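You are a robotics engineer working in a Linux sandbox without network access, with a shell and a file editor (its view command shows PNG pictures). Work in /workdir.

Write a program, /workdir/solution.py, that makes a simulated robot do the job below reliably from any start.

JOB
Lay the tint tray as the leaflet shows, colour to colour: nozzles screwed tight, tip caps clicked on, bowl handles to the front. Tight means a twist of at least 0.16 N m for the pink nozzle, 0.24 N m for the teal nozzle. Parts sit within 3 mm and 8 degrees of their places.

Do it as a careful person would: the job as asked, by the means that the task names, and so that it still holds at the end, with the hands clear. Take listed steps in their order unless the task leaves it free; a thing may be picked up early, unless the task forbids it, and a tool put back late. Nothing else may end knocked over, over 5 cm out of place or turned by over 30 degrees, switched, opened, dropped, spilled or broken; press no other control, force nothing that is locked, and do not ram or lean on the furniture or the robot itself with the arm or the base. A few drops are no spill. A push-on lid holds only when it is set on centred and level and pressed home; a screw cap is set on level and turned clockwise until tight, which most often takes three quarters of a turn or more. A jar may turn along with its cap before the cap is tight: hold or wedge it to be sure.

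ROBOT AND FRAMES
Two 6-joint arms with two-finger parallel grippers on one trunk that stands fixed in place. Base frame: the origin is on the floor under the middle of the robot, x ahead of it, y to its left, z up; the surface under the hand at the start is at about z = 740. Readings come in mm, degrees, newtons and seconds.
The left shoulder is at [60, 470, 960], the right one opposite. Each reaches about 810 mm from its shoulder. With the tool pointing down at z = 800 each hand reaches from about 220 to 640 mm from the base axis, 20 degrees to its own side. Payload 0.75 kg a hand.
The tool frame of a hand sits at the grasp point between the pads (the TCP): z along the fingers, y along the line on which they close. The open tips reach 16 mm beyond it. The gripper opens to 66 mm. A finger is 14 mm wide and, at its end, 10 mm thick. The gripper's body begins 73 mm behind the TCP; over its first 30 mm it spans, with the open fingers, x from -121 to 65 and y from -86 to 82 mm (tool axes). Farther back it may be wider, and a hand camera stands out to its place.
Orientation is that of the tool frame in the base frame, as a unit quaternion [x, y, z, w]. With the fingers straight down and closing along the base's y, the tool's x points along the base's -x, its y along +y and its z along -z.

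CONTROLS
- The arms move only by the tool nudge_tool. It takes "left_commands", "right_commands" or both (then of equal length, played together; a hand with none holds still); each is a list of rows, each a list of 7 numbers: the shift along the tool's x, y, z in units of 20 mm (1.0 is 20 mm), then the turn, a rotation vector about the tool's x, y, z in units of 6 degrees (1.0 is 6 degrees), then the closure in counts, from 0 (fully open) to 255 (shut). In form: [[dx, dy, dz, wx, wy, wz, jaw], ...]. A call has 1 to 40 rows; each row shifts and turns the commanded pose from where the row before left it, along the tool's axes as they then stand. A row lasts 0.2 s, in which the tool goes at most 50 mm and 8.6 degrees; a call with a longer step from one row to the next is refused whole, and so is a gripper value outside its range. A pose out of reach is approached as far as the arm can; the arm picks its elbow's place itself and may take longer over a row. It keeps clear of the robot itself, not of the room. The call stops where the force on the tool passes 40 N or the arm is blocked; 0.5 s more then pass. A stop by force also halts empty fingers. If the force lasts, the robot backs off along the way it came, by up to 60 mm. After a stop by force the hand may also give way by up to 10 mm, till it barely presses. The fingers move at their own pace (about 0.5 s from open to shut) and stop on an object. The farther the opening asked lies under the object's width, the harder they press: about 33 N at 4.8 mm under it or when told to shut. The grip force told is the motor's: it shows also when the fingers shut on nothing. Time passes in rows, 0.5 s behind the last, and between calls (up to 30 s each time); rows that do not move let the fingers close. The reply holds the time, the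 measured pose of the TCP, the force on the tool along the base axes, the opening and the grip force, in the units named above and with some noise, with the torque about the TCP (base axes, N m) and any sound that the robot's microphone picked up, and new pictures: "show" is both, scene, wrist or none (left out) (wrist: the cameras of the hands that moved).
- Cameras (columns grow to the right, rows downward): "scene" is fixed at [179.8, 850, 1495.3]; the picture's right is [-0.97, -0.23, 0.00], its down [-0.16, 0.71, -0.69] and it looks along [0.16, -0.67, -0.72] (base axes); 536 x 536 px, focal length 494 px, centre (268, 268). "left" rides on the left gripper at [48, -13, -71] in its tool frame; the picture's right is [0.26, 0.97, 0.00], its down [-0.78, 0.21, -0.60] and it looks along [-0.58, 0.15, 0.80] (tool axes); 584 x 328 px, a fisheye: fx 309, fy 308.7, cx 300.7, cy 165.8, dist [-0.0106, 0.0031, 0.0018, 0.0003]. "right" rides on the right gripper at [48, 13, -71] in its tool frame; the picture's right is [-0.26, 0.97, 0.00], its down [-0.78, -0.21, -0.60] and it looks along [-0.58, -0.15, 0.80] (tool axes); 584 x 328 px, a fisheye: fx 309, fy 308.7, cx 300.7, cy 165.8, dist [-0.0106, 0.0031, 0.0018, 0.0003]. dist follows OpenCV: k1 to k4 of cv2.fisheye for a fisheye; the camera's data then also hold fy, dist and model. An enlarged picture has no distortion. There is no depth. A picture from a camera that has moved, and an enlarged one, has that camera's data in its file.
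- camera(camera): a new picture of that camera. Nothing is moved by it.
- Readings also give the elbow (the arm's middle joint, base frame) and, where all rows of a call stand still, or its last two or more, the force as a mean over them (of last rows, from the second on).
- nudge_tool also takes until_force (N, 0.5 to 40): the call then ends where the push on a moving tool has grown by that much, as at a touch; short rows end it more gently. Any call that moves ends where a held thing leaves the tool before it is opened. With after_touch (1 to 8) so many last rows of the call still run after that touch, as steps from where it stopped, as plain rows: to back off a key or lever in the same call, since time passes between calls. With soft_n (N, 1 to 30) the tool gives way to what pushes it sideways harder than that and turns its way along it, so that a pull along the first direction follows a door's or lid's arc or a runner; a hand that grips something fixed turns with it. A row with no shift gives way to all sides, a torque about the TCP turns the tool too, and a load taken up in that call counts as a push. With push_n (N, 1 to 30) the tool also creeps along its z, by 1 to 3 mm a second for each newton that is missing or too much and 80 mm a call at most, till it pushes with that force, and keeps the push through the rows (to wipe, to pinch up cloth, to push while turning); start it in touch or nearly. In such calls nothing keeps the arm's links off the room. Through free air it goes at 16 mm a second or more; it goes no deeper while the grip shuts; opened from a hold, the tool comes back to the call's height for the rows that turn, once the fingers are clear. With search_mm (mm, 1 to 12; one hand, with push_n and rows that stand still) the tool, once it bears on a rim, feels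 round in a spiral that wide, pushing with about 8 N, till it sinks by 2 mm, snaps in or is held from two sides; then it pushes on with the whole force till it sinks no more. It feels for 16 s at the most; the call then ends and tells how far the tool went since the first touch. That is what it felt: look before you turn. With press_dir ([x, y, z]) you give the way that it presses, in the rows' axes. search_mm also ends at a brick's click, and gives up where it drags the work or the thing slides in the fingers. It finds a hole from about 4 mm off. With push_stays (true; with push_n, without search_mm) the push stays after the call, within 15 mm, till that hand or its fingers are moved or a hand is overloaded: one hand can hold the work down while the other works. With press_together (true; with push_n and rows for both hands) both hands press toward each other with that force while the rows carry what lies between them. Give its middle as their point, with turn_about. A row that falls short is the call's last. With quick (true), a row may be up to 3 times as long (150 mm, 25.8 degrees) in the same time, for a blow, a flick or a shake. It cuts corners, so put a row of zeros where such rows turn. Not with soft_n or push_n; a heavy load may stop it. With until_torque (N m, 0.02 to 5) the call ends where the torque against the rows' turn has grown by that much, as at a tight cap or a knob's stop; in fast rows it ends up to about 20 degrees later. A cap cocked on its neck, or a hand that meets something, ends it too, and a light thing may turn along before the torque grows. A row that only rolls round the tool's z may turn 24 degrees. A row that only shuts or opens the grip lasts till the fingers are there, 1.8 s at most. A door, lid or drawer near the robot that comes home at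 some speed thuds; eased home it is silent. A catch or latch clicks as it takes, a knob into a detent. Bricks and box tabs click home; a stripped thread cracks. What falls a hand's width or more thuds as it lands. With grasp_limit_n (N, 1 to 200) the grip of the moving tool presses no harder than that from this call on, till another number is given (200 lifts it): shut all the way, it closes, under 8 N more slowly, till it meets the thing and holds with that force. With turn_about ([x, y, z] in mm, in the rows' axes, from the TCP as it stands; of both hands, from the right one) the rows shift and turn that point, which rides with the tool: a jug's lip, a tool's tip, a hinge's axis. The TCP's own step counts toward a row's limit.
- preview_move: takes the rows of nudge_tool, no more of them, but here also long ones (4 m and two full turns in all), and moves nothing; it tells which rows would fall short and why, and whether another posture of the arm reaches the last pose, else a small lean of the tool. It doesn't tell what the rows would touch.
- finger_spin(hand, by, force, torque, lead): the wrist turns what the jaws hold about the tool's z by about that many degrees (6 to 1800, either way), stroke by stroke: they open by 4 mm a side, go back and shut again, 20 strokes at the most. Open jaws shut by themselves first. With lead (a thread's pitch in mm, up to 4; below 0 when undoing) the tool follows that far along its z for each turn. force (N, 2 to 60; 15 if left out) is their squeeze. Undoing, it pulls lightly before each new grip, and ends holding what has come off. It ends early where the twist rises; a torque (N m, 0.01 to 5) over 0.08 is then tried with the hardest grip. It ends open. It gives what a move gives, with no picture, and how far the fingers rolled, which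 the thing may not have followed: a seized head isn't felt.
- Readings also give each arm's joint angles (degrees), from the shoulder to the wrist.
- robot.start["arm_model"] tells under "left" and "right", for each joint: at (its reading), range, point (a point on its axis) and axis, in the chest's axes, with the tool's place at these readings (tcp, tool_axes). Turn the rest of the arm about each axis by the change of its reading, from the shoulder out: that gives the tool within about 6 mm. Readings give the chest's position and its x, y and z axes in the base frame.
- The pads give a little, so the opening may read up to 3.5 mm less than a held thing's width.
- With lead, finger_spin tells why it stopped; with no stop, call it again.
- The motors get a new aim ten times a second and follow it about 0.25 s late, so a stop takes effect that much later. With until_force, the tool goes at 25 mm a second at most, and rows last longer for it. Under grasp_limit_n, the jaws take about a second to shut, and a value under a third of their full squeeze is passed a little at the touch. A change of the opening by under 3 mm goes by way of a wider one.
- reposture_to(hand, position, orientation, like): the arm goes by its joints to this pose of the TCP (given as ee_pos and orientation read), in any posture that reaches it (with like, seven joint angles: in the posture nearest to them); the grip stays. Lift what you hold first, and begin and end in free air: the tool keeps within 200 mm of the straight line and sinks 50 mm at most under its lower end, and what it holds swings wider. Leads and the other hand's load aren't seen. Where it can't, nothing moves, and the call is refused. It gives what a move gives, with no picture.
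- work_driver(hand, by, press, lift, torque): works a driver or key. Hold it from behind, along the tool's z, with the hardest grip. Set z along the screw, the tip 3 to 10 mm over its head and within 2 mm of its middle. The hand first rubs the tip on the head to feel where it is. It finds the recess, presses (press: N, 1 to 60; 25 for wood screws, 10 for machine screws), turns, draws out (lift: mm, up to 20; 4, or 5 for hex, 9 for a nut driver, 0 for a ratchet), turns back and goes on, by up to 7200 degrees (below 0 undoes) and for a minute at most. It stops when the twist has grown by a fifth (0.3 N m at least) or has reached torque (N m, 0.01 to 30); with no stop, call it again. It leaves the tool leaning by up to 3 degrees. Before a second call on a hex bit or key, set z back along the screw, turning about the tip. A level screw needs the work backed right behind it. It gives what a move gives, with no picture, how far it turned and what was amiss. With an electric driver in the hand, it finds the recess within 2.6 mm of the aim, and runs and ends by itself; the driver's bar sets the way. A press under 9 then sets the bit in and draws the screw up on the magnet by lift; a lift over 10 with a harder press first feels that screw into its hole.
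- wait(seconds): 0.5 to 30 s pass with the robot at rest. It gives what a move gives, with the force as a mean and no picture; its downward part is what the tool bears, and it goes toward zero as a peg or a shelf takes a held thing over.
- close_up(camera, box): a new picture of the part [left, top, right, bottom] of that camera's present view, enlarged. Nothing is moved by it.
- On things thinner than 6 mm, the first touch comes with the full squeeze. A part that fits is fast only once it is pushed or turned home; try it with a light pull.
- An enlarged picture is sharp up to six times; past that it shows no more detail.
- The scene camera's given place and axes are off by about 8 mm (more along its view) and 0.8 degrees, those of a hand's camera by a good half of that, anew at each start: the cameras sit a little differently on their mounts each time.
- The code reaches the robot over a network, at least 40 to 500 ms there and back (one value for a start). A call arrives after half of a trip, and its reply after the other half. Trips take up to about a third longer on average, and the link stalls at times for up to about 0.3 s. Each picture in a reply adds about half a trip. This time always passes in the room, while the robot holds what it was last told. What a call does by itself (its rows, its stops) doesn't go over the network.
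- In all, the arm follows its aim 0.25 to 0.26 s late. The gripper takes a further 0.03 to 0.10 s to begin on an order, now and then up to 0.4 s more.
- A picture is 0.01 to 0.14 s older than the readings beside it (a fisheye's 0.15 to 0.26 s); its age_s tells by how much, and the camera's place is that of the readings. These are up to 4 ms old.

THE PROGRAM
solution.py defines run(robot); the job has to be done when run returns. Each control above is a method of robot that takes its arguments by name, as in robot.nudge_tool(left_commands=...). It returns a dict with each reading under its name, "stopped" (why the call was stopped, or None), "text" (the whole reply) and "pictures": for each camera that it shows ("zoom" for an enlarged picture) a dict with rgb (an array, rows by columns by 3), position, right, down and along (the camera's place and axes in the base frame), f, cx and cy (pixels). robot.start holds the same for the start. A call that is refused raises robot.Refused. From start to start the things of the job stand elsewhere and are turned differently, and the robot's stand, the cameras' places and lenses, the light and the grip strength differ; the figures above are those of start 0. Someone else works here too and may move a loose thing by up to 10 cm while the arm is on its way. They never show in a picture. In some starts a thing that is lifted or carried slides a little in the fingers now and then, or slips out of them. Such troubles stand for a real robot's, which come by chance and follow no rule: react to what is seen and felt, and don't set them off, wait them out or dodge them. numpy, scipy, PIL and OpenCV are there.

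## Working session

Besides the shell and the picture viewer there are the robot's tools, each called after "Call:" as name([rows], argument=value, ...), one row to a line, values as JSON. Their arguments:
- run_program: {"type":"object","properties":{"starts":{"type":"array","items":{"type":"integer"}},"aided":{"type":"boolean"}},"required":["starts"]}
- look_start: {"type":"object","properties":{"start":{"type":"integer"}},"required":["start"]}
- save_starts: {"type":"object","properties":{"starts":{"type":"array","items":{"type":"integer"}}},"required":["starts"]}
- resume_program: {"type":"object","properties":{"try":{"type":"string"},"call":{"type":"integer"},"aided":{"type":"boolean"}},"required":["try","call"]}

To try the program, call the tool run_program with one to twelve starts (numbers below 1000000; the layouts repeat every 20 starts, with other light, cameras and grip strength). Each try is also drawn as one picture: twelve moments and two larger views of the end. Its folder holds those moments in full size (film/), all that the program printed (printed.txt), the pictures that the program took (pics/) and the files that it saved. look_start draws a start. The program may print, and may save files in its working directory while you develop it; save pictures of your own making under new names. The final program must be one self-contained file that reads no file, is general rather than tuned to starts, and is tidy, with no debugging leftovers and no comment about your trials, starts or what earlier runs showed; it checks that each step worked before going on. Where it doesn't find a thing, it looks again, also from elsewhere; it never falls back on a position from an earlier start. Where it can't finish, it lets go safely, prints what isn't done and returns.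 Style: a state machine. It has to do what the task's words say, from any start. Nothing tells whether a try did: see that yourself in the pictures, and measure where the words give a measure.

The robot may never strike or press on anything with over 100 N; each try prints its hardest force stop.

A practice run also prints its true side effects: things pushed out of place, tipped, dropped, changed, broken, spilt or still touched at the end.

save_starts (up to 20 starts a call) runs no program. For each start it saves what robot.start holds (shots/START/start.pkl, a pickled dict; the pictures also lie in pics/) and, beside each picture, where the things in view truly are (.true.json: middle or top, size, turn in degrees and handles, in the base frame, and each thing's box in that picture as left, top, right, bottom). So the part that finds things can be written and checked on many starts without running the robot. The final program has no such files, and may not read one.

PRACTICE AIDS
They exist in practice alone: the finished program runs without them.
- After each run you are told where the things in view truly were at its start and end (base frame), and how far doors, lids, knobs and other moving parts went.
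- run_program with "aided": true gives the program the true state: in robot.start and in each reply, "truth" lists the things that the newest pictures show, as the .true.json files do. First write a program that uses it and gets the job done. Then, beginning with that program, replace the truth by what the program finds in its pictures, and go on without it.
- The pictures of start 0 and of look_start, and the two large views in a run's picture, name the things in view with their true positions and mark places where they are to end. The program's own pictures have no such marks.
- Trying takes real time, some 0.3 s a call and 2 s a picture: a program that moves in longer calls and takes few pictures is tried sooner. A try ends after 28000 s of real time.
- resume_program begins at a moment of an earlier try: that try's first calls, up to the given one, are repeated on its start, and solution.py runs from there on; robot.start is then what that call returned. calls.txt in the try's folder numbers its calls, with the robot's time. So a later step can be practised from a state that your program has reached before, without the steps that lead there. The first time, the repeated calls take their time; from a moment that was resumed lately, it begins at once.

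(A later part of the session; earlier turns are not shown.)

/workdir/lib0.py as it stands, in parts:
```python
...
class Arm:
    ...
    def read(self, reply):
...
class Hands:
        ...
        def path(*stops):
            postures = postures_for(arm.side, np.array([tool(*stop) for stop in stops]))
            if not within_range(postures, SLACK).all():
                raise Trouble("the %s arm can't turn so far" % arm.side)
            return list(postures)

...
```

```bash
cd /workdir; python - <<'E'
from PIL import Image
import glob
im=Image.open('runs/040_start218/film/11_2449s.png'); print(im.size)
w,h=im.size
a=im.crop((int(w*.28),int(h*.36),int(w*.65),int(h*.70))).resize((900,830),Image.LANCZOS); a.save('/tmp/a.png')
fs=[f'runs/040_start218/pics/{n}_zoom.png' for n in (1465,1466,1469,1471,1473)]
ims=[Image.open(f) for f in fs]; print([i.size for i in ims])
W=Image.new('RGB',(1500,1000))
for k,i in enumerate(ims):
    j=i.copy(); j.thumbnail((500,500)); W.paste(j,((k%3)*500,(k//3)*500))
W.save('/tmp/b.png')
E
cat src/j_skills.py
```

```text
(640, 400)
[(584, 584), (584, 584), (584, 584), (584, 584), (584, 584)]
# ---------------------------------------------------------------- handling the parts

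HOPS = ((0, 0), (1, 0), (-1, 0), (0, 1), (0, -1), (2, 0), (0, 0), (-2, 0), (1.3, 1.3), (1.3, -1.3), (-1.3, 1.3), (-1.3, -1.3))
SEEN_TOO_FAR = {NOZZLE: 1.0, CAP: 1.8}
THREAD = 720.0
PITCH = 3.0
TIGHT = {PINK: 0.16, TEAL: 0.24}


class Hands:
    """The skills: each one checks its own work and raises Trouble where it did not work out."""

    def __init__(self, room, sight):
        self.room, self.sight = room, sight
        self.wary = True

    def park(self, arm):
        if np.abs(arm.q - arm.home).max() > 6:
            arm.travel(arm.home)

    def go(self, arm, pose, watch=None):
        q = posture(arm.side, pose, SLACK)
        if q is None:
            raise NoWay("the %s arm can't reach there" % arm.side)
        for other in self.room.arms:
            if other is not arm:
                self.park(other)
        arm.travel(q, watch)

    def go_down(self, arm, pose):
        """Goes to a pose among the things, after a look at those round it."""
        def watch():
            view = arm.look(np.r_[pose[:2, 3], TABLE + 30] + ring(200, 0))
            if arm.load:
                self.check_grip(arm, view)
            for thing in self.room.things() if self.wary else ():
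                loose = thing.grip is None and not thing.seated and thing is not self.room.rest
                in_sight = norm(thing.centre() - pose[:3, 3]) < 260 and carry(invert(arm.pose), thing.centre())[2] > 0
                if loose and in_sight and not self.sight.confirm(thing, [view]):
                    raise Moved("the %s is not where it was" % thing.name, thing)

        self.go(arm, pose, watch)

    def reach_for(self, arm, part, tool, gap):
        """Brings the open fingers round the part, to the pose that `tool` gives for where the part is seen."""
        planned = part.centre()

        def aim_anew(off):
            if not self.sight.refit(part, [arm.look(part.points())], off).good or norm(part.centre() - planned) > 12:
                raise Moved("the %s is not where it was" % part.name, part)

        arm.opening = gap
        self.go_down(arm, tool() @ shift(z=-BACK_OFF))
        aim_anew(3.0)
        arm.leaving_gap = gap
        arm.steer(tool() @ shift(z=-8), pace=14, across=2.0)
        aim_anew(1.5)
        arm.steer(tool())
        if norm(arm.settle(tool(), along=1.2)) > 8.5:
            raise Trouble("the fingers do not get round the %s" % part.name)

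    def close_on(self, arm, part, grip, force):
        arm.set_fingers(0.0, grasp_limit_n=force)
        note('gap', arm.gap)
        if not max(grip.width - 5, 0.6) < arm.gap < grip.width + 4:
            raise Trouble("the fingers did not close on the %s" % part.name)

    def withdraw(self, arm):
        """Lets go and backs off along the fingers."""
        arm.relax()
        arm.set_fingers(arm.leaving_gap)
        if arm.load:
            arm.load.grip = None
        arm.load = arm.leaving_gap = None
        arm.steer(arm.pose @ shift(z=-BACK_OFF), pace=16, across=2.5)

    def pick(self, part, leg):
        arm, grip = leg.arm, leg.grip

        def tool():
            return part.pose @ turn(z=leg.angle) @ grip.pose @ invert(arm.squint)

        self.reach_for(arm, part, tool, grip.opening)
        self.close_on(arm, part, grip, 25.0)
        part.grip = invert(arm.pose) @ part.pose
        part.grip[1, 3] -= (invert(arm.pose) @ tool())[1, 3]
        if not part.seated and not part.propped:
            part.former_poses.append(part.pose)
        arm.load, arm.hold, arm.taken_at, part.balks = part, arm.gap, arm.pose, 0
        part.seated = part.fast = part.propped = False
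        arm.steer(shift(z=leg.start.lift) @ arm.pose, pace=16, across=2.0)
        if self.check_grip(arm, arm.look(part.points())).support > 0.55 and part.kind in ROUND:
            arm.squints.append(np.clip(carry(part.grip, [0, 0, (grip.pose @ shift(4, 0, 10))[2, 3]])[1], -4.0, 4.0))
            note('squints', arm.squints)

    def check_grip(self, arm, view):
        if not arm.holds():
            raise Trouble("the %s has slipped out of the fingers" % arm.load.name)
        return self.sight.follow_grip(arm.load, view)

    def place(self, part, leg):
        """Carries the held part to the leg's end, sets it down there and lets go."""
        arm, kind, base = leg.arm, part.kind, leg.end.base
        place = leg.end.local @ turn(z=leg.spin)
        sink, aside, snaps, sightings = kind.sink if leg.end.socketed else 0.0, np.zeros(3), arm.snaps, []

        def tool(height):
            return shift(*aside) @ base.pose @ shift(z=height) @ place @ invert(part.grip)

        def make_sure():
            q = posture(arm.side, tool(0.0 if sink else 3.5), SLACK)
            if q is None or self.room.space(arm, [base] * (base.kind is not None)).clearance(q, arm.gap) < -2.0:
                raise Trouble("the %s sits askew in the fingers" % part.name)

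        def look():
            view = arm.look(np.r_[part.points(), part.points(base.pose @ place)], 110.0)
            sightings.append(self.check_grip(arm, view))
            return view

        def hover(height, off, missed):
            view = look()
            if off > 1 or base is self.room.tray:
                self.find_tray(arm, off)
            self.sight.refit(base, [view], 0.5)
            if sink and (kind in (BRUSH, BOWL) or missed and base is self.room.tray):
                self.sight.cross_check(part, view, base.pose @ place)
            make_sure()
            if norm(turn_of(tool(height) @ invert(arm.pose))) > 25.0:
                raise Trouble("the %s has swivelled in the fingers" % part.name)
            arm.steer(tool(height), part.grip[:3, 3], pace=12)
            arm.settle(tool(height), part.grip[:3, 3], across=off / 2)

        def outside():
            """Whether a brush, whose socket is narrow, seems to stand on its rim or to have gone down beside it."""
            if kind is not BRUSH or not sink:
                return False
            self.sight.cross_check(part, look(), base.pose @ place)
            socket = (base.pose @ place)[:3, 3]
            rise, sight_line = part.pose[2, 3] - socket[2], unit((socket - self.sight.scene.pose[:3, 3]) * [1, 1, 0])
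            miss = carry(part.pose, [0, 0, sink - rise]) - socket
            too_high = rise > (sink - 5.0 if sightings[-1].support > 0.7 else 12.0)
            return too_high or abs(miss @ sight_line) > 6.5 or abs(miss @ np.cross(UP, sight_line)) > 3.0

        make_sure()
        self.go_down(arm, tool(leg.end.lift))
        hover(sink + 10.0, 2.5, False)
        ray = unit(part.pose[:3, 3] - (arm.pose @ arm.mount)[:3, 3]) * [1, 1, 0]
        for misses, (ahead, left) in enumerate(HOPS if sink else HOPS[:2]):
            aside = (unit(ray) * ahead + np.cross(UP, unit(ray)) * left) * kind.play + ray * SEEN_TOO_FAR.get(kind, 0.0)
            hover(sink + 4.0, 1.0, misses > 0)
            if kind is CAP and sink and all(fit.denied for fit in sightings[-2:]) and part.failures() < 3:
                raise Trouble("the %s is not seen well in the fingers" % part.name)
            height = self.lower(arm, tool, sink)
            note('HOP', ahead, left, 'height', height)
            if height < (max(sink - 5.0, 4.0) if sink else 4.0 + 3.0 * misses) and not outside():
                break
            arm.relax()
            arm.slide(shift(z=sink + 7.0 - height) @ arm.pose)
        else:
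            raise Trouble("the %s does not go into its place" % part.name)
        if kind is CAP and sink:
            self.click_on(arm, snaps, height)
        self.withdraw(arm)
        part.pose, part.seated = base.pose @ shift(z=height * (kind is NOZZLE)) @ place, leg.end.socketed
        self.find_tray(arm, 1.5)
        if not self.sight.confirm(part, [arm.look(part.points())], 3.0 if not sink else 2.0 if kind is BRUSH else 1.0):
            raise Moved("the %s is not seen where it was put" % part.name, part)

    def sweep(self, brush, leg):
        """Swings the held brush so that its tail sweeps the leg's base along."""
        arm, part, swing = leg.arm, leg.end.base, leg.end.swing

        def tool(length, height=0.0):
            return shift(z=height) @ part.pose @ swing.by(length) @ leg.end.local @ turn(z=leg.spin) @ invert(brush.grip)

        def look(off):
            view = arm.look(np.r_[part.points(), brush.points()])
            self.check_grip(arm, view)
            if not self.sight.confirm(part, [view], off):
                raise Moved("the %s is not where it should be" % part.name, part)

        self.go_down(arm, tool(-SWEEP_GAP, 90.0))
        for height in (leg.end.lift, 0.0):
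            look(3.0)
            arm.steer(tool(-SWEEP_GAP, height), brush.grip[:3, 3], pace=10)
            arm.settle(tool(-SWEEP_GAP, height), brush.grip[:3, 3], across=2.0)
        for length in np.r_[0.0:swing.length + 1:SWEEP_STEP, swing.length - SWEEP_GAP]:
            arm.steer(tool(length), brush.grip[:3, 3], pace=5, across=2.0, give=12.0)
            dev_sweep(arm, part, brush, length)
        part.pose = part.pose @ swing.by(swing.length)
        arm.steer(tool(-SWEEP_GAP, 90.0), brush.grip[:3, 3], pace=20, across=4.0, give=20.0)
        look(6.0)

    def draw_rest(self, arm, grip, angle, move):
        """Draws the brush rest over the table by the end of a bar, with the brushes on it."""
        room, riders = self.room, self.room.on_rest()
        hold = room.rest.pose @ turn(z=angle) @ grip.pose

        def tool():
            room.place_rest()
            return room.rest.pose @ turn(z=angle) @ grip.pose @ invert(arm.squint)

        self.reach_for(arm, min(riders, key=lambda brush: norm(brush.centre() - hold[:3, 3])), tool, grip.opening)
        self.close_on(arm, room.rest, grip, 25.0)
        arm.steer(shift(z=0.5) @ move @ arm.pose, pace=5, across=2.0, give=12.0)
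        for thing in riders + [room.rest]:
            thing.pose = move @ thing.pose
        self.withdraw(arm)

    def lift_out(self, arm):
        """Lifts the held part straight up, out of whatever it may be in."""
        arm.relax()
        rise = min(arm.load.kind.sink + 12.0, CRUISE - arm.load.points()[:, 2].min())
        if rise > 0:
            arm.steer(shift(z=rise) @ arm.pose, pace=12, across=2.0)

    def put_back(self, arm):
        """Lets the held part down where it was taken."""
        sag = max(TABLE - arm.load.points(arm.taken_at @ arm.load.grip)[:, 2].min(), 0.0)
        self.go(arm, shift(z=sag + 30.0) @ arm.taken_at)
        self.give_up(arm)

    def give_up(self, arm):
        """Lets go of whatever the hand has, once that bears on something."""
        if arm.holds() and not arm.load.fast:
            arm.steer(shift(z=TABLE - arm.load.points()[:, 2].min()) @ arm.pose, pace=5.0, give=4.0)
            arm.push(-UP * 3.0)
        if arm.leaving_gap is not None:
            self.withdraw(arm)

    def find_tray(self, arm, off):
        """Brings the tray's pose up to date, where the hand camera has it in sight."""
        tray = self.room.tray
        if not self.sight.confirm(tray, [arm.look(carry(tray.pose, TRAY_CORNERS))], off):
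            raise Moved("the tray is not where it was", tray)

    def click_on(self, arm, snaps, height):
        """Presses the held cap home till the click is heard, but no farther than its seat."""
        floor = arm.pose[2, 3] - height - 4.0
        for force in (8.0, 14.0, 14.0 + 3.0 * min(arm.load.failures(), 2)):
            if arm.snaps == snaps and arm.pose[2, 3] > floor:
                arm.press(-UP * force)
        if arm.snaps == snaps:
            raise Trouble("the %s does not click on" % arm.load.name)
        arm.load.fast = True

    def lower(self, arm, tool, sink):
        """Lets the held part down till it bears on something; returns how high over its place that is."""
        foot = arm.load.grip[:3, 3]
        if sink and arm.steer(tool(sink - 5.0), foot, pace=3.0, across=0.9, give=3.5) < 3.0 and sink > 16:
            arm.steer(tool(3.0), foot, pace=6.0, across=2.5, give=4.5)
        arm.push(-UP * 3.0)
        if sink and arm.load.kind is NOZZLE and sink - 5.5 < -arm.miss(tool(0.0), foot)[2] < sink - 2.5:
            arm.push(-UP * 7.0)
        return -arm.miss(tool(0.0), foot)[2]

    def screw(self, nozzle):
        """Screws the nozzle down stroke by stroke, then tight, with the bottle tilted so that it wedges in its well."""
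        plan = plan_screwing(self.room, nozzle)
        if plan is None:
            raise Trouble("no hand can turn the %s" % nozzle.name)
        arm, grip, angles, (wedge_angle, way) = plan
        note('SCREW', arm.side, NOZZLE.grips.index(grip), angles, wedge_angle, way)
        seat = self.room.seat_of(nozzle)[2, 3]

        def tool(*stop):
            return screwing_pose(nozzle, grip, *stop) @ invert(arm.squint)

        def path(*stops):
            postures = postures_for(arm.side, np.array([tool(*stop) for stop in stops]))
            if not within_range(postures, SLACK).all():
                raise Trouble("the %s arm can't turn so far" % arm.side)
            return list(postures)

        def regrip(start, end):
            arm.relax()
            arm.set_fingers(SCREWING_GAP)
            arm.follow(path(*[(angle,) for angle in np.linspace(start, end, int(abs(end - start) / 8) + 2)]))
            arm.settle(tool(end), across=1.0, along=1.5)
            self.close_on(arm, nozzle, grip, 200.0)

        self.reach_for(arm, nozzle, lambda: tool(angles[0]), SCREWING_GAP)
        self.close_on(arm, nozzle, grip, 200.0)
        span = angles[-1] - angles[0]
        count = int(1.05 * THREAD / span) + 1
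        for stroke in range(count):
            nozzle.pose[2, 3] = max(seat, nozzle.pose[2, 3] - PITCH * span / 360)
            arm.follow(path(*[(angle,) for angle in np.linspace(angles[0], angles[-1], span // 7 + 1)]), arm.pressure(-UP * 8.0))
            dev_log(arm, nozzle, 'stroke')
            regrip(angles[-1], angles[0] if stroke < count - 1 else wedge_angle)
        firm, level = 0, 0
        for stroke in range(10):
            tilt, side, down = WEDGES[level]
            extra = arm.pressure(carry(turn(z=way), [side, 0.0, -down]))
            arm.follow(path(*[(wedge_angle, part, way) for part in np.linspace(1, tilt, 8)]), extra)
            dev_log(arm, nozzle, 'wedged')
            before = arm.pose
            stopped = arm.twist(path(*[(wedge_angle + more, tilt, way) for more in range(2, WEDGE_TURN + 1, 2)]), extra, TIGHT[nozzle.colour] + 0.08)
            went = norm(turn_of(arm.pose @ invert(before)))
            dev_log(arm, nozzle, 'twisted', level, stopped, went)
            arm.follow(path(*[(wedge_angle + went, part, way) for part in np.linspace(tilt, 0, 6)]), arm.pressure(-UP * 5.0))
            firm, level = firm + stopped, min(level + (not stopped and stroke > 0), len(WEDGES) - 1)
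            if firm == 2:
                break
            regrip(wedge_angle + went, wedge_angle)
        nozzle.fast = firm == 2
        self.withdraw(arm)
        self.find_tray(arm, 2.5)
        self.sight.refit(nozzle, [arm.look(nozzle.points())], 1.0)
        note('screwed', firm, nozzle.pose[2, 3] - self.room.seat_of(nozzle)[2, 3])
        if not nozzle.fast:
            raise Trouble("the %s does not get tight" % nozzle.name)
```

View /tmp/a.png

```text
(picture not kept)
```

View /tmp/b.png

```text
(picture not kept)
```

```bash
cd /workdir; cat src/l_job.py
```

```text
# ---------------------------------------------------------------- the job

PATIENCE = 12
SPIN_LIMIT = 5.5
TIME_LIMIT = 3600.0


class Job:
    """The state machine: each state is a method that returns the next one. Trouble leads to `recover`."""

    def __init__(self, robot):
        self.robot, self.room = robot, Room()
        self.room.arms = [Arm(robot, side, self.room) for side in ("left", "right")]
        self.sight = Sight(robot, self.room)
        self.hands = Hands(self.room, self.sight)
        self.scout = Scout(self.room, self.sight, self.hands)
        self.part = self.leg = self.trouble_spot = None
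        self.ready = self.reviewed = False
        self.unweighed = [part for part in self.room.parts if part.kind is BRUSH]
        self.borrowed, self.draws = set(), 3
        self.tries, self.troubles, self.strays, self.searches, self.dead_ends = (collections.Counter() for _ in range(5))

    def run(self, state):
        while state:
            note('STATE', state.__name__, self.part and self.part.name)
            try:
                state = state()
            except Exception as trouble:
                note('TROUBLE', trouble, '' if isinstance(trouble, Trouble) else 'CRASH ' + traceback.format_exc())
                print("Trouble:", trouble)
                self.blame(trouble, state)
                state = self.recover if sum(self.troubles.values()) < 2 * PATIENCE else self.finish

    def blame(self, trouble, state):
        """Notes where the trouble was, and holds it against the grip that led to it."""
        self.troubles[self.part] += 1
        thing = trouble.thing if isinstance(trouble, Moved) else self.part
        if thing is not None and thing.pose is not None and state != self.recover:
            self.trouble_spot = thing.centre()
        if isinstance(trouble, Moved) and thing.kind and not thing.seated and thing.grip is None:
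            self.strays[thing] += 1
            if self.strays[thing] % 2 == 0:
                self.room.forget(thing)
        if state in (self.pick, self.place, self.sweep) and not (isinstance(trouble, Moved) and self.troubles[self.part] < 2):
            self.part.penalties[self.leg.arm, self.leg.grip] += 1.0
            self.part.balks += state == self.place

    def get_ready(self):
        room, scout = self.room, self.scout
        for arm in room.arms:
            arm.take_over()
            arm.sightings.clear()
        scout.find_tray()
        room.corner = room.tray.pose[:2, 3] - [170, 300]
        scout.calibrate(room.arms[0])
        scout.find_corner()
        scout.calibrate(room.arms[1])
        self.hands.park(room.arms[1])
        self.sight.place_scene_camera()
        scout.survey()
        self.ready = True
        return self.choose

    def choose(self):
        """Takes up the first part of the leaflet that is not done."""
        room = self.room
        checkpoint(self, 'choose')
        if max(arm.clock for arm in room.arms) > TIME_LIMIT:
            return self.finish
        room.place_rest()
        open_parts = [part for part in room.parts if not part.done and self.tries[part] < PATIENCE and self.dead_ends[part] < 2]
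        self.hands.wary = self.troubles[self.part] < 3
        for arm in room.arms:
            if arm.load:
                self.part = arm.load
                return self.plan
        for part in open_parts:
            if part.pose is None and self.searches[part] < 2:
                self.part = part
                return self.search
        if self.unweighed:
            self.part = self.unweighed[0]
            return self.plan
        for kind in LEAFLET:
            parts = [part for part in open_parts if part.kind is kind and part.pose is not None
                     and (room.base_of(part).done or room.base_of(part) is room.tray)]
            if parts:
                self.part = self.part if self.part in parts else best_first(room, parts)
                return self.screw if kind is NOZZLE and self.part.seated else self.plan
        return self.finish if self.reviewed else self.review

    def search(self):
        """Searches for a part that is lost. One that is not found is searched for again once another has been moved."""
        part, scout = self.part, self.scout
        self.searches[part] += 1
        self.tries[part] += 1
        for look in (functools.partial(scout.look_closer, part), scout.survey, functools.partial(scout.look_closer, part),
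                     lambda: scout.look_again(self.room.tray.centre())):
            if part.pose is None:
                look()
        return self.choose

    def plan(self):
        """Settles on the next carrying of the part."""
        room, part = self.room, self.part
        way, held = [], part.grip is not None
        early = part in self.unweighed or part in self.borrowed and held
        if self.draws and part in room.on_rest() and Planner(room, part).ease_at(part.pose) >= HARD:
            return self.draw
        if early:
            way = plan_ahead(room, part) if part.pose is not None and self.tries[part] < PATIENCE / 2 else []
            if not way and not held:
                self.unweighed.remove(part)
                return self.choose
        elif self.tries[part] < PATIENCE:
            way = Planner(room, part).way_to_place()
            if not way and not held and not part.seated and part.kind in ROUND and part.pose[2, 2] > 0.9:
                return self.fetch
            if self.borrowed and not held:
                self.unweighed, self.borrowed = list(self.borrowed), set()
                return self.choose
        if held and not way:
            way = Planner(room, part, due=not early).way_down()
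        if not way:
            return self.put_back if held else self.put_off
        self.take_on(way, 0.5 if early else 1.0)
        return self.place if held else self.pick

    def take_on(self, way, effort):
        self.tries[self.part] += effort
        note('PLAN', self.part.name, [(l.arm.side, (self.part.kind.grips + BRUSH.grips * bool(way[-1].end.swing) + [l.grip]).index(l.grip), l.angle, round(float(l.cost), 1), 'F' if l.end.final else l.end.local[:3, 3].round()) for l in way])
        self.leg = way[0]

    def put_off(self):
        """A part to which there is no way is looked at afresh once; then it waits till another has been moved."""
        self.dead_ends[self.part] += 1
        if self.dead_ends[self.part] == 1:
            self.find_afresh(self.part)
        return self.choose

    def put_back(self):
        """Returns a part that can't be set down anywhere else the way it is held."""
        self.tries[self.part] += 1
        self.hands.put_back(next(arm for arm in self.room.arms if arm.load))
        self.find_afresh(self.part)
        return self.choose

    def find_afresh(self, part):
        spot = part.centre()
        if not part.seated:
            self.room.forget(part)
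        self.scout.look_again(spot)

    def draw(self):
        """Draws the brush rest a little nearer, since a brush lies on it beyond easy reach."""
        room, plan = self.room, plan_drawing(self.room, self.part)
        note('DRAW', plan and (plan[0].side, BAR_GRIPS.index(plan[1]), plan[2], plan[3][:3, 3]))
        self.draws -= 1
        if plan:
            self.hands.draw_rest(*plan)
            self.draws, self.unweighed = 0, room.on_rest()
            self.scout.look_again(room.rest.centre())
        return self.choose

    def fetch(self):
        """Borrows a brush to sweep the part, which no hand can take, nearer."""
        brush, way = plan_sweep(self.room, self.part)
        if not way:
            return self.put_off
        self.take_on(way, 1.0)
        self.part = brush
        self.borrowed.add(brush)
        return self.pick

    def pick(self):
        self.hands.pick(self.part, self.leg)
        return self.sweep if self.leg.end.swing else self.place

    def sweep(self):
        self.hands.sweep(self.part, self.leg)
        return self.choose

    def place(self):
        self.hands.place(self.part, self.leg)
        self.judge([self.part])
        self.searches -= collections.Counter(self.room.parts)
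        self.dead_ends &= collections.Counter(self.room.parts)
        note('placed', self.part.name, self.part.done, self.room.spin_error(self.part))
        return self.choose

    def screw(self):
        self.tries[self.part] += 2
        self.hands.screw(self.part)
        self.judge([self.part])
        return self.choose

    def recover(self):
        """Gets the hands out of what went wrong, and looks at the place anew."""
        room = self.room
        for arm in room.arms:
            if arm.holds() and not arm.load.fast:
                self.hands.lift_out(arm)
            elif arm.leaving_gap is not None:
                if arm.load:
                    room.forget(arm.load)
                    arm.load = None
                self.hands.withdraw(arm)
        if not self.ready:
            return self.get_ready
        if self.trouble_spot is not None:
            spot, self.trouble_spot = self.trouble_spot, None
            self.scout.look_again(spot)
        self.judge(room.parts)
        return self.choose

    def judge(self, parts):
        """Tells whether these parts are done: nozzles and caps by how they felt, the others by their poses."""
        for part in parts:
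            there = part.seated and norm(part.pose[:3, 3] - self.room.seat_of(part)[:3, 3]) < 6.0
            if part.kind in (NOZZLE, CAP):
                part.done = part.seated and part.fast
            else:
                part.done = there and abs(self.room.spin_error(part)) < SPIN_LIMIT + 1.5 * part.done

    def review(self):
        """Looks at the whole tray once more."""
        before = [part.done for part in self.room.parts]
        self.scout.look_again(self.room.tray.centre())
        self.judge(self.room.parts)
        note('review', [(part.name, round(self.room.spin_error(part), 1)) for part in self.room.parts if part.seated and part.kind not in ROUND])
        self.reviewed = before == [part.done for part in self.room.parts]
        return self.choose

    def put_by(self, arm):
        """Sets down, wherever there is room, a part that can't be brought to its place."""
        if arm.holds() and not arm.load.fast:
            way = Planner(self.room, arm.load).way_down()
            if way:
                self.hands.place(arm.load, way[0])
            else:
                self.hands.put_back(arm)

    def finish(self):
        for arm in sorted(self.room.arms, key=lambda arm: arm.load is None):
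            for action in (self.put_by, self.hands.give_up, self.hands.park):
                    action(arm)
        left = [part.name for part in self.room.parts if not part.done]
        print("Not done: " + ", ".join(left) if left else "The tray is laid.")


def run(robot):
    job = Job(robot)
    job.run(job.get_ready)
```

```bash
cd /workdir; cat src/h_sight.py src/k_scout.py
```

```text
# ---------------------------------------------------------------- looking at things

TRAY_CORNERS = np.array([[x, y, z] for x in (-82, 92) for y in (-150, 150) for z in (FLOOR, 40)])


class Sight:
    """Measures where things are: with the hand cameras, and with the scene camera for a second opinion."""

    def __init__(self, robot, room):
        self.robot, self.room = robot, room
        self.scene = View(robot.start["pictures"]["scene"])

    def blockers(self, view, subject):
        """All else that the view shows, as patches."""
        poses = {thing: view.tool @ thing.grip if thing is view.load and thing.grip is not None else thing.pose
                 for thing in self.room.things() if thing is not subject}
        return sum((patches(view, pose, thing.pieces, view.scale_at(pose[:3, 3])) for thing, pose in poses.items()), view.fingers)

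    def freedom(self, thing, off):
        """The axes in which a thing may be out of its believed pose by about `off`, and how far in each."""
        if thing.grip is not None:
            shares = [0.5, 0.0, 0.5, 1.5, 2.5, 3.0] if thing.kind is BOWL else [1.0, 0.0, 1.0, 1.5, 2.5, 1.0]
            return thing.pose @ invert(thing.grip) @ shift(4, 0, 10), np.array(shares) * off + [0, 2.5, 0, 0, 0, 0]
        if thing.seated:
            return thing.pose, [off, off, off / 2, off / 2, off / 2, 0.0 if thing.kind in ROUND else 3.0 + 2.0 * off]
        level = shift(*thing.centre()) @ turn(z=heading(thing.pose[:3, 2]))
        if thing.propped:
            return level, [off, off, off, 8.0, 2.0 * off, 2.0 * off]
        if abs(thing.pose[2, 2]) < 0.7:
            return level, [off, off, 1.2, {TUBE: 8.0, BRUSH: 3.0}.get(thing.kind, 0.0), 1.0 if thing.kind is BRUSH else 1.5, 2.0 * off]
        return level, [off, off, 1.0, 0.5, 0.5, 0.0 if thing.kind in ROUND else off * (0.5 if thing is self.room.tray else 2.0)]

    def fit(self, thing, views, off=2.5, start=None):
        about, spread = self.freedom(thing, off)
        first = float(np.clip(2.0 * off * max(view.scale_at(thing.centre()) for view in views), 8, 36))
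        reaches = [3.0] * 3 if start else np.geomspace(first, 3.0, 5).round().tolist() + [3.0]
        return Fit(views, thing.pieces, thing.pose, spread, about, reaches, [self.blockers(view, thing) for view in views], start)

    def refit(self, thing, views, off=2.5, start=None):
        """Fits the thing to the views, and takes that for its pose if the fit is good."""
        fit = self.fit(thing, views, off, start)
        if fit.good:
            if thing.grip is not None:
                thing.grip = thing.grip @ invert(thing.pose) @ fit.pose
            self.room.move(thing, fit.pose)
        return fit

    def confirm(self, thing, views, off=3.0):
        """Whether the thing may still be about where it is believed to be; it is followed there."""
        return not (self.refit(thing, views, off).denied and self.refit(thing, views, 8.0).denied)

    def follow_grip(self, part, view):
        """Follows a held part where it has slid in the fingers; else hardly moves it along the line of sight."""
        starts = [self.fit(part, [view], off) for off in (1.0, 2.5, 6.0)]
        still = max((self.fit(part, [view], 0.25, start) for start in starts[:2]), key=lambda fit: fit.count)
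        slid = max((self.fit(part, [view], 4.0, start) for start in starts[1:]), key=lambda fit: fit.count)
        if slid.count > 1.15 * still.count + 5 and slid.support > 0.55:
            return self.refit(part, [view], 4.0, slid)
        if still.support < 0.55 and self.follow_slip(part, view, still.count + 10):
            return self.refit(part, [view], 2.5)
        return self.refit(part, [view], 0.25, still)

    def follow_slip(self, part, view, least):
        """Whether a held part is seen, by at `least` so many edges, to have slid or swivelled far; it is given that pose."""
        grip, pose, fits = part.grip, part.pose, []
        slid = [view.tool @ shift(*-view.tool[2, :3] * [drop, 0, drop]) @ grip for drop in (-19, -12, -6, 6, 12, 19, 27)]
        swivelled = [view.tool @ shift(4, 0, 10) @ turn(y=angle) @ shift(-4, 0, -10) @ grip for angle in range(-90, 91, 20)]
        for part.pose in slid + swivelled:
            part.grip = invert(view.tool) @ part.pose
            fits.append(self.fit(part, [view], 4.0))
        best = max(fits, key=lambda fit: fit.count * fit.support)
        seen = best.count >= max(least, 18) and best.support > 0.7
        note('  swivel', best.count, best.support)
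        part.grip, part.pose = (invert(view.tool) @ best.pose, best.pose) if seen else (grip, pose)
        return seen

    def viewpoints(self, arm, target, distances, leans, aside=0.0):
        """Free postures from which the arm's camera has the target in sight, clear of its fingers."""
        router = Router(self.room, arm, alone=True)
        ray = unit(arm.mount[:3, :3] @ [aside, -0.15, 1.0])
        for distance, lean, yaw in itertools.product(distances, leans, range(0, 360, 20)):
            pose = pointing((0, 0, 0), yaw, lean)
            pose[:3, 3] = target - pose[:3, :3] @ (arm.mount[:3, 3] + ray * distance)
            q = posture(arm.side, pose)
            sight_line = np.linspace(carry(pose, arm.mount[:3, 3]), target, 12)[:8]
            easy = q is not None and q[2] > STRETCHED - 10 and strain(q) < 1.5
            if easy and router.passes([q], 25.0, CRUISE) and router.space.off_furniture(sight_line).min() > 25:
                yield q

    def seek_tray(self, view, spread):
        """The tray's fit in a view whose camera may be off by `spread`; None if it isn't seen well."""
        tray = self.room.tray
        rough = find_tray(view, tray.pose[:3, 3], 70)
        if rough is None:
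            return None
        fit = Fit([view], tray.pieces, match_roughly(view, rough, tray.pieces, 30), spread, view.pose, (14, 10, 7, 4, 3, 3))
        return fit if fit.support > 0.5 and fit.count > 120 else None

    def sight_tray(self, arm):
        """Looks at the tray and keeps its pose as the hand camera sees it."""
        view = arm.look(carry(self.room.tray.pose, TRAY_CORNERS))
        fit = self.seek_tray(view, [30, 30, 30, 10, 10, 10])
        if fit:
            doubt = np.linalg.inv(fit.information[:6, :6] + 1e-6 * np.eye(6)) + np.diag([0.3] * 3 + [0.06] * 3) ** 2
            arm.sightings.append((arm.angles, invert(view.pose) @ fit.pose, np.linalg.cholesky(np.linalg.inv(doubt)).T))

    def overlook(self, points, span):
        """An enlarged picture from the scene camera."""
        return View(self.robot.close_up(camera="scene", box=self.scene.box_around(points, span))["pictures"]["zoom"], self.scene.pose)

    def place_scene_camera(self):
        tray = self.room.tray
        view = self.overlook(carry(tray.pose, TRAY_CORNERS), 440.0)
        fit = self.seek_tray(view, [15, 15, 25, 1.5, 1.5, 1.5])
        note('scene', fit and (fit.count, fit.support, step_of(invert(view.pose) @ tray.pose @ invert(fit.pose) @ view.pose)))
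        if fit:
            self.scene.pose = tray.pose @ invert(fit.pose) @ view.pose

    def cross_check(self, part, view, socket):
        """Fits a held part to the hand's view and to the scene camera's, which is tied to the tray round this socket."""
        tray, second = self.room.tray, self.overlook(np.r_[part.points(), socket[:3, 3] + ring(50, 0)], 240.0)
        tie = Fit([second], tray.pieces, tray.pose, [5, 5, 0, 0, 0, 1], socket, (14, 10, 7, 4, 3, 3), [self.blockers(second, tray)])
        note('  tie', tie.count, tie.support, tie.x[:6])
        if not tie.good:
            return False
        second.pose, second.doubt, view.doubt = tray.pose @ invert(tie.pose) @ second.pose, 0.3, 1.5
        fit = Fit([view, second], part.pieces, part.pose, [2.5, 2.5, 2.5, 3, 3, 4], part.pose @ invert(part.grip), (16, 11, 8, 5, 3, 3),
                  [self.blockers(one, part) for one in (view, second)])
        note('  cross', fit.found, fit.expected, 'foot moved', fit.pose[:3, 3] - part.pose[:3, 3], 'hand off', fit.x[6:9], 'doubt', fit.doubt_at([0, 0, 0]), versus(part), versus(part, fit.pose))
        seen = fit.found[1] > max(25, 0.35 * fit.expected[1])
        if seen:
            part.grip, part.pose = part.grip @ invert(part.pose) @ fit.pose, fit.pose
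        return seen

    def calibrate(self):
        """Fits the joints' offsets, the cameras' mounts and the tray's pose to all sightings of the tray."""
        arms, guess = self.room.arms, self.room.tray.pose
        spread = np.r_[np.tile([3, 2, 2, 5, 3, 4, 4, 4, 4, 0.3, 0.3, 0.3], len(arms)), 30, 30, 10]

        def tray_at(x):
            return shift(*guess[:2, 3] + x[-3:-1], TABLE) @ turn(z=heading(guess[:3, 0]) + x[-1])

        def misses(x):
            found = [x / spread]
            for k, arm in enumerate(arms):
                mount = arm.given_mount @ step(x[12 * k + 6:12 * k + 12])
                for angles, seen, weight in arm.sightings:
                    camera = forward(arm.side, angles + x[12 * k:12 * k + 6]) @ mount
                    found.append(weight @ step_of(invert(camera) @ tray_at(x) @ invert(seen)))
            return np.concatenate(found)

        x = least_squares(misses, np.zeros(len(spread)), loss="soft_l1", f_scale=2.0, x_scale=spread).x
        for k, arm in enumerate(arms):
            arm.offset = x[12 * k:12 * k + 6]
            arm.mount = arm.given_mount @ step(x[12 * k + 6:12 * k + 12])
        self.room.tray.pose = tray_at(x)


def spread_out(items, count, key):
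    """So many of the items, as unlike each other as may be."""
    keys, chosen = np.array([key(item) for item in items]), [0]
    while len(chosen) < min(count, len(items)):
        chosen.append(int(cdist(keys, keys[chosen]).min(axis=1).argmax()))
    return [items[k] for k in chosen] if items else []


# ---------------------------------------------------------------- looking round the table

WORK_AREA = np.array([390.0, 130.0, TABLE])


class Scout:
    """Takes the hand cameras round the table. Each tour is made from other places than the one before."""

    def __init__(self, room, sight, hands):
        self.room, self.sight, self.hands = room, sight, hands
        self.finder = Finder(room, sight)
        self.tours = 0

    def tour(self, arm, postures, count, key=None):
        """Stops the arm in so many of these postures, as unlike each other as may be."""
        self.tours += 1
        first = 7 * self.tours % max(len(postures), 1)
        stops = spread_out(postures[first:] + postures[:first], count, key or (lambda q: (forward(arm.side, q) @ arm.mount)[:3, 3]))
        for q in sorted(stops, key=lambda q: q[5], reverse=bool(arm.q[5] > 0)):
            try:
                self.hands.go(arm, forward(arm.side, q))
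            except NoWay:
                continue
            if not arm.load and arm.opening < OPEN:
                arm.set_fingers(OPEN)
            yield

    def views_of(self, target, radius, count=2):
        """Pictures of the ground round the target, taken by the arm that has it handiest; one with a load can't make way."""
        arms = [arm for arm in self.room.arms if arm.load] or self.room.arms
        for arm in sorted(arms, key=lambda arm: norm(target - SHOULDER[arm.side])):
            leans = range(-30, 80 if arm.load else 40, 20)
            postures = list(self.sight.viewpoints(arm, target, np.array([1.45, 1.7, 2.0, 2.4]) * radius, leans))
            if len(postures) > 3:
                break
        easiest = min(map(strain, postures), default=0.0)
        postures = [q for q in postures if strain(q) < easiest + 0.5]
        views = [arm.look(target + ring(radius, 0), doubt=1.5) for _ in self.tour(arm, postures, count)]
        return views or [arm.look(target + ring(radius, 0), doubt=1.5)]

    def find_tray(self):
        """Looks for the tray from well above the table."""
        arm = self.room.arms[0]
        postures = [q for q in self.sight.viewpoints(arm, WORK_AREA, (400, 450), (-20, 0)) if forward(arm.side, q)[1, 3] > 150]
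        for _ in self.tour(arm, postures, 5):
            pose = find_tray(arm.look(WORK_AREA + ring(300, 0)), WORK_AREA, 220)
            if pose is not None:
                self.room.move(self.room.tray, pose)
                return
        raise Trouble("the tray is not to be seen")

    def calibrate(self, arm):
        """Sights the tray from many postures, which tell the arm's offsets."""
        postures = list(self.sight.viewpoints(arm, carry(self.room.tray.pose, [10, 0, 20]), (270, 330, 390), (-20, 0, 20, 40)))
        for count in (7, 4, 4):
            for _ in self.tour(arm, postures, count, lambda q: q / [20, 20, 20, 30, 25, 70]):
                self.sight.sight_tray(arm)
            if len(arm.sightings) >= 6:
                self.sight.calibrate()
                note('calibrated', arm.side, len(arm.sightings), arm.offset, versus(self.room.tray))
                return
        raise Trouble("the %s hand does not see the tray well" % arm.side)

    def find_corner(self):
        """Looks for the corner of the table, beside which the shelf stands."""
        arm, target = self.room.arms[0], self.room.tray.pose[:3, 3] + [-60, -300, 0]
        postures = [q for q in self.sight.viewpoints(arm, target, (380, 440, 500), (-20, 0, 20, 35))
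                    if (forward(arm.side, q) @ arm.mount)[0, 3] > max(target[0] - 80, 220)]
        corner = find_corner([arm.look(target + ring(240, 0)) for _ in self.tour(arm, postures, 3)], self.room.tray.pose)
        note('corner', len(postures), corner)
        if corner is None:
            raise Trouble("the corner of the table is not to be seen")
        self.room.corner = corner

    def survey(self):
        """Looks all round the tray for the parts whose place is not known."""
        targets = [carry(self.room.tray.pose @ turn(z=angle), [270, 0, 15]) for angle in (-100, -50, 0, 50, 100)]
        views = [view for target in targets for view in self.views_of(target, 210.0)]
        self.finder.find(views, PLAIN_PASSES + ((0.72, True),))

    def look_closer(self, part):
        """Looks from nearer by at what was most like a lost part."""
        if part in self.finder.hints:
            self.finder.find_anyhow(self.views_of(self.finder.hints.pop(part)[1], 140.0, 4))

    def look_again(self, place):
        """Looks round this place: follows the things that have moved a little and searches for those that are gone."""
        room, sight = self.room, self.sight
        views = self.views_of(np.r_[place[:2], TABLE + 15], 180.0, 3)
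        if sight.refit(room.tray, views, 3.0).denied:
            self.find_tray()
            sight.refit(room.tray, self.views_of(room.tray.centre(), 180.0, 2), 6.0)
        for part in room.parts:
            if part.pose is not None and part.grip is None:
                fit = sight.refit(part, views, 3.0)
                if fit.denied or fit.expected.sum() >= 16 and fit.support < 0.55 and not part.seated:
                    room.forget(part)
        self.finder.find_anyhow(views)
```

```bash
cd /workdir; python - <<'E'
from PIL import Image, ImageDraw
import glob,os,json
d='runs/040_start218/pics/'
fs=sorted(glob.glob(d+'*_zoom.png'),key=lambda f:int(os.path.basename(f).split('_')[0]))
fs=[f for f in fs if 1090<int(os.path.basename(f).split('_')[0])<1330]
print(len(fs))
W=Image.new('RGB',(10*190,((len(fs)+9)//10)*190))
for k,f in enumerate(fs):
    j=Image.open(f).convert('RGB'); j.thumbnail((190,190)); ImageDraw.Draw(j).text((2,2),os.path.basename(f).split('_')[0],fill='yellow'); W.paste(j,((k%10)*190,(k//10)*190))
W.save('/tmp/b.png')
print(open(fs[0].replace('.png','.json')).read())
E
```

```text
56
{"position": [441.9, -0.5, 967.5], "right": [-0.9879, -0.1537, -0.0216], "down": [-0.1397, 0.8191, 0.5565], "along": [-0.0679, 0.5527, -0.8306], "f": 401.2, "cx": 132.5, "cy": 312.8, "age_s": 0.224}
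```

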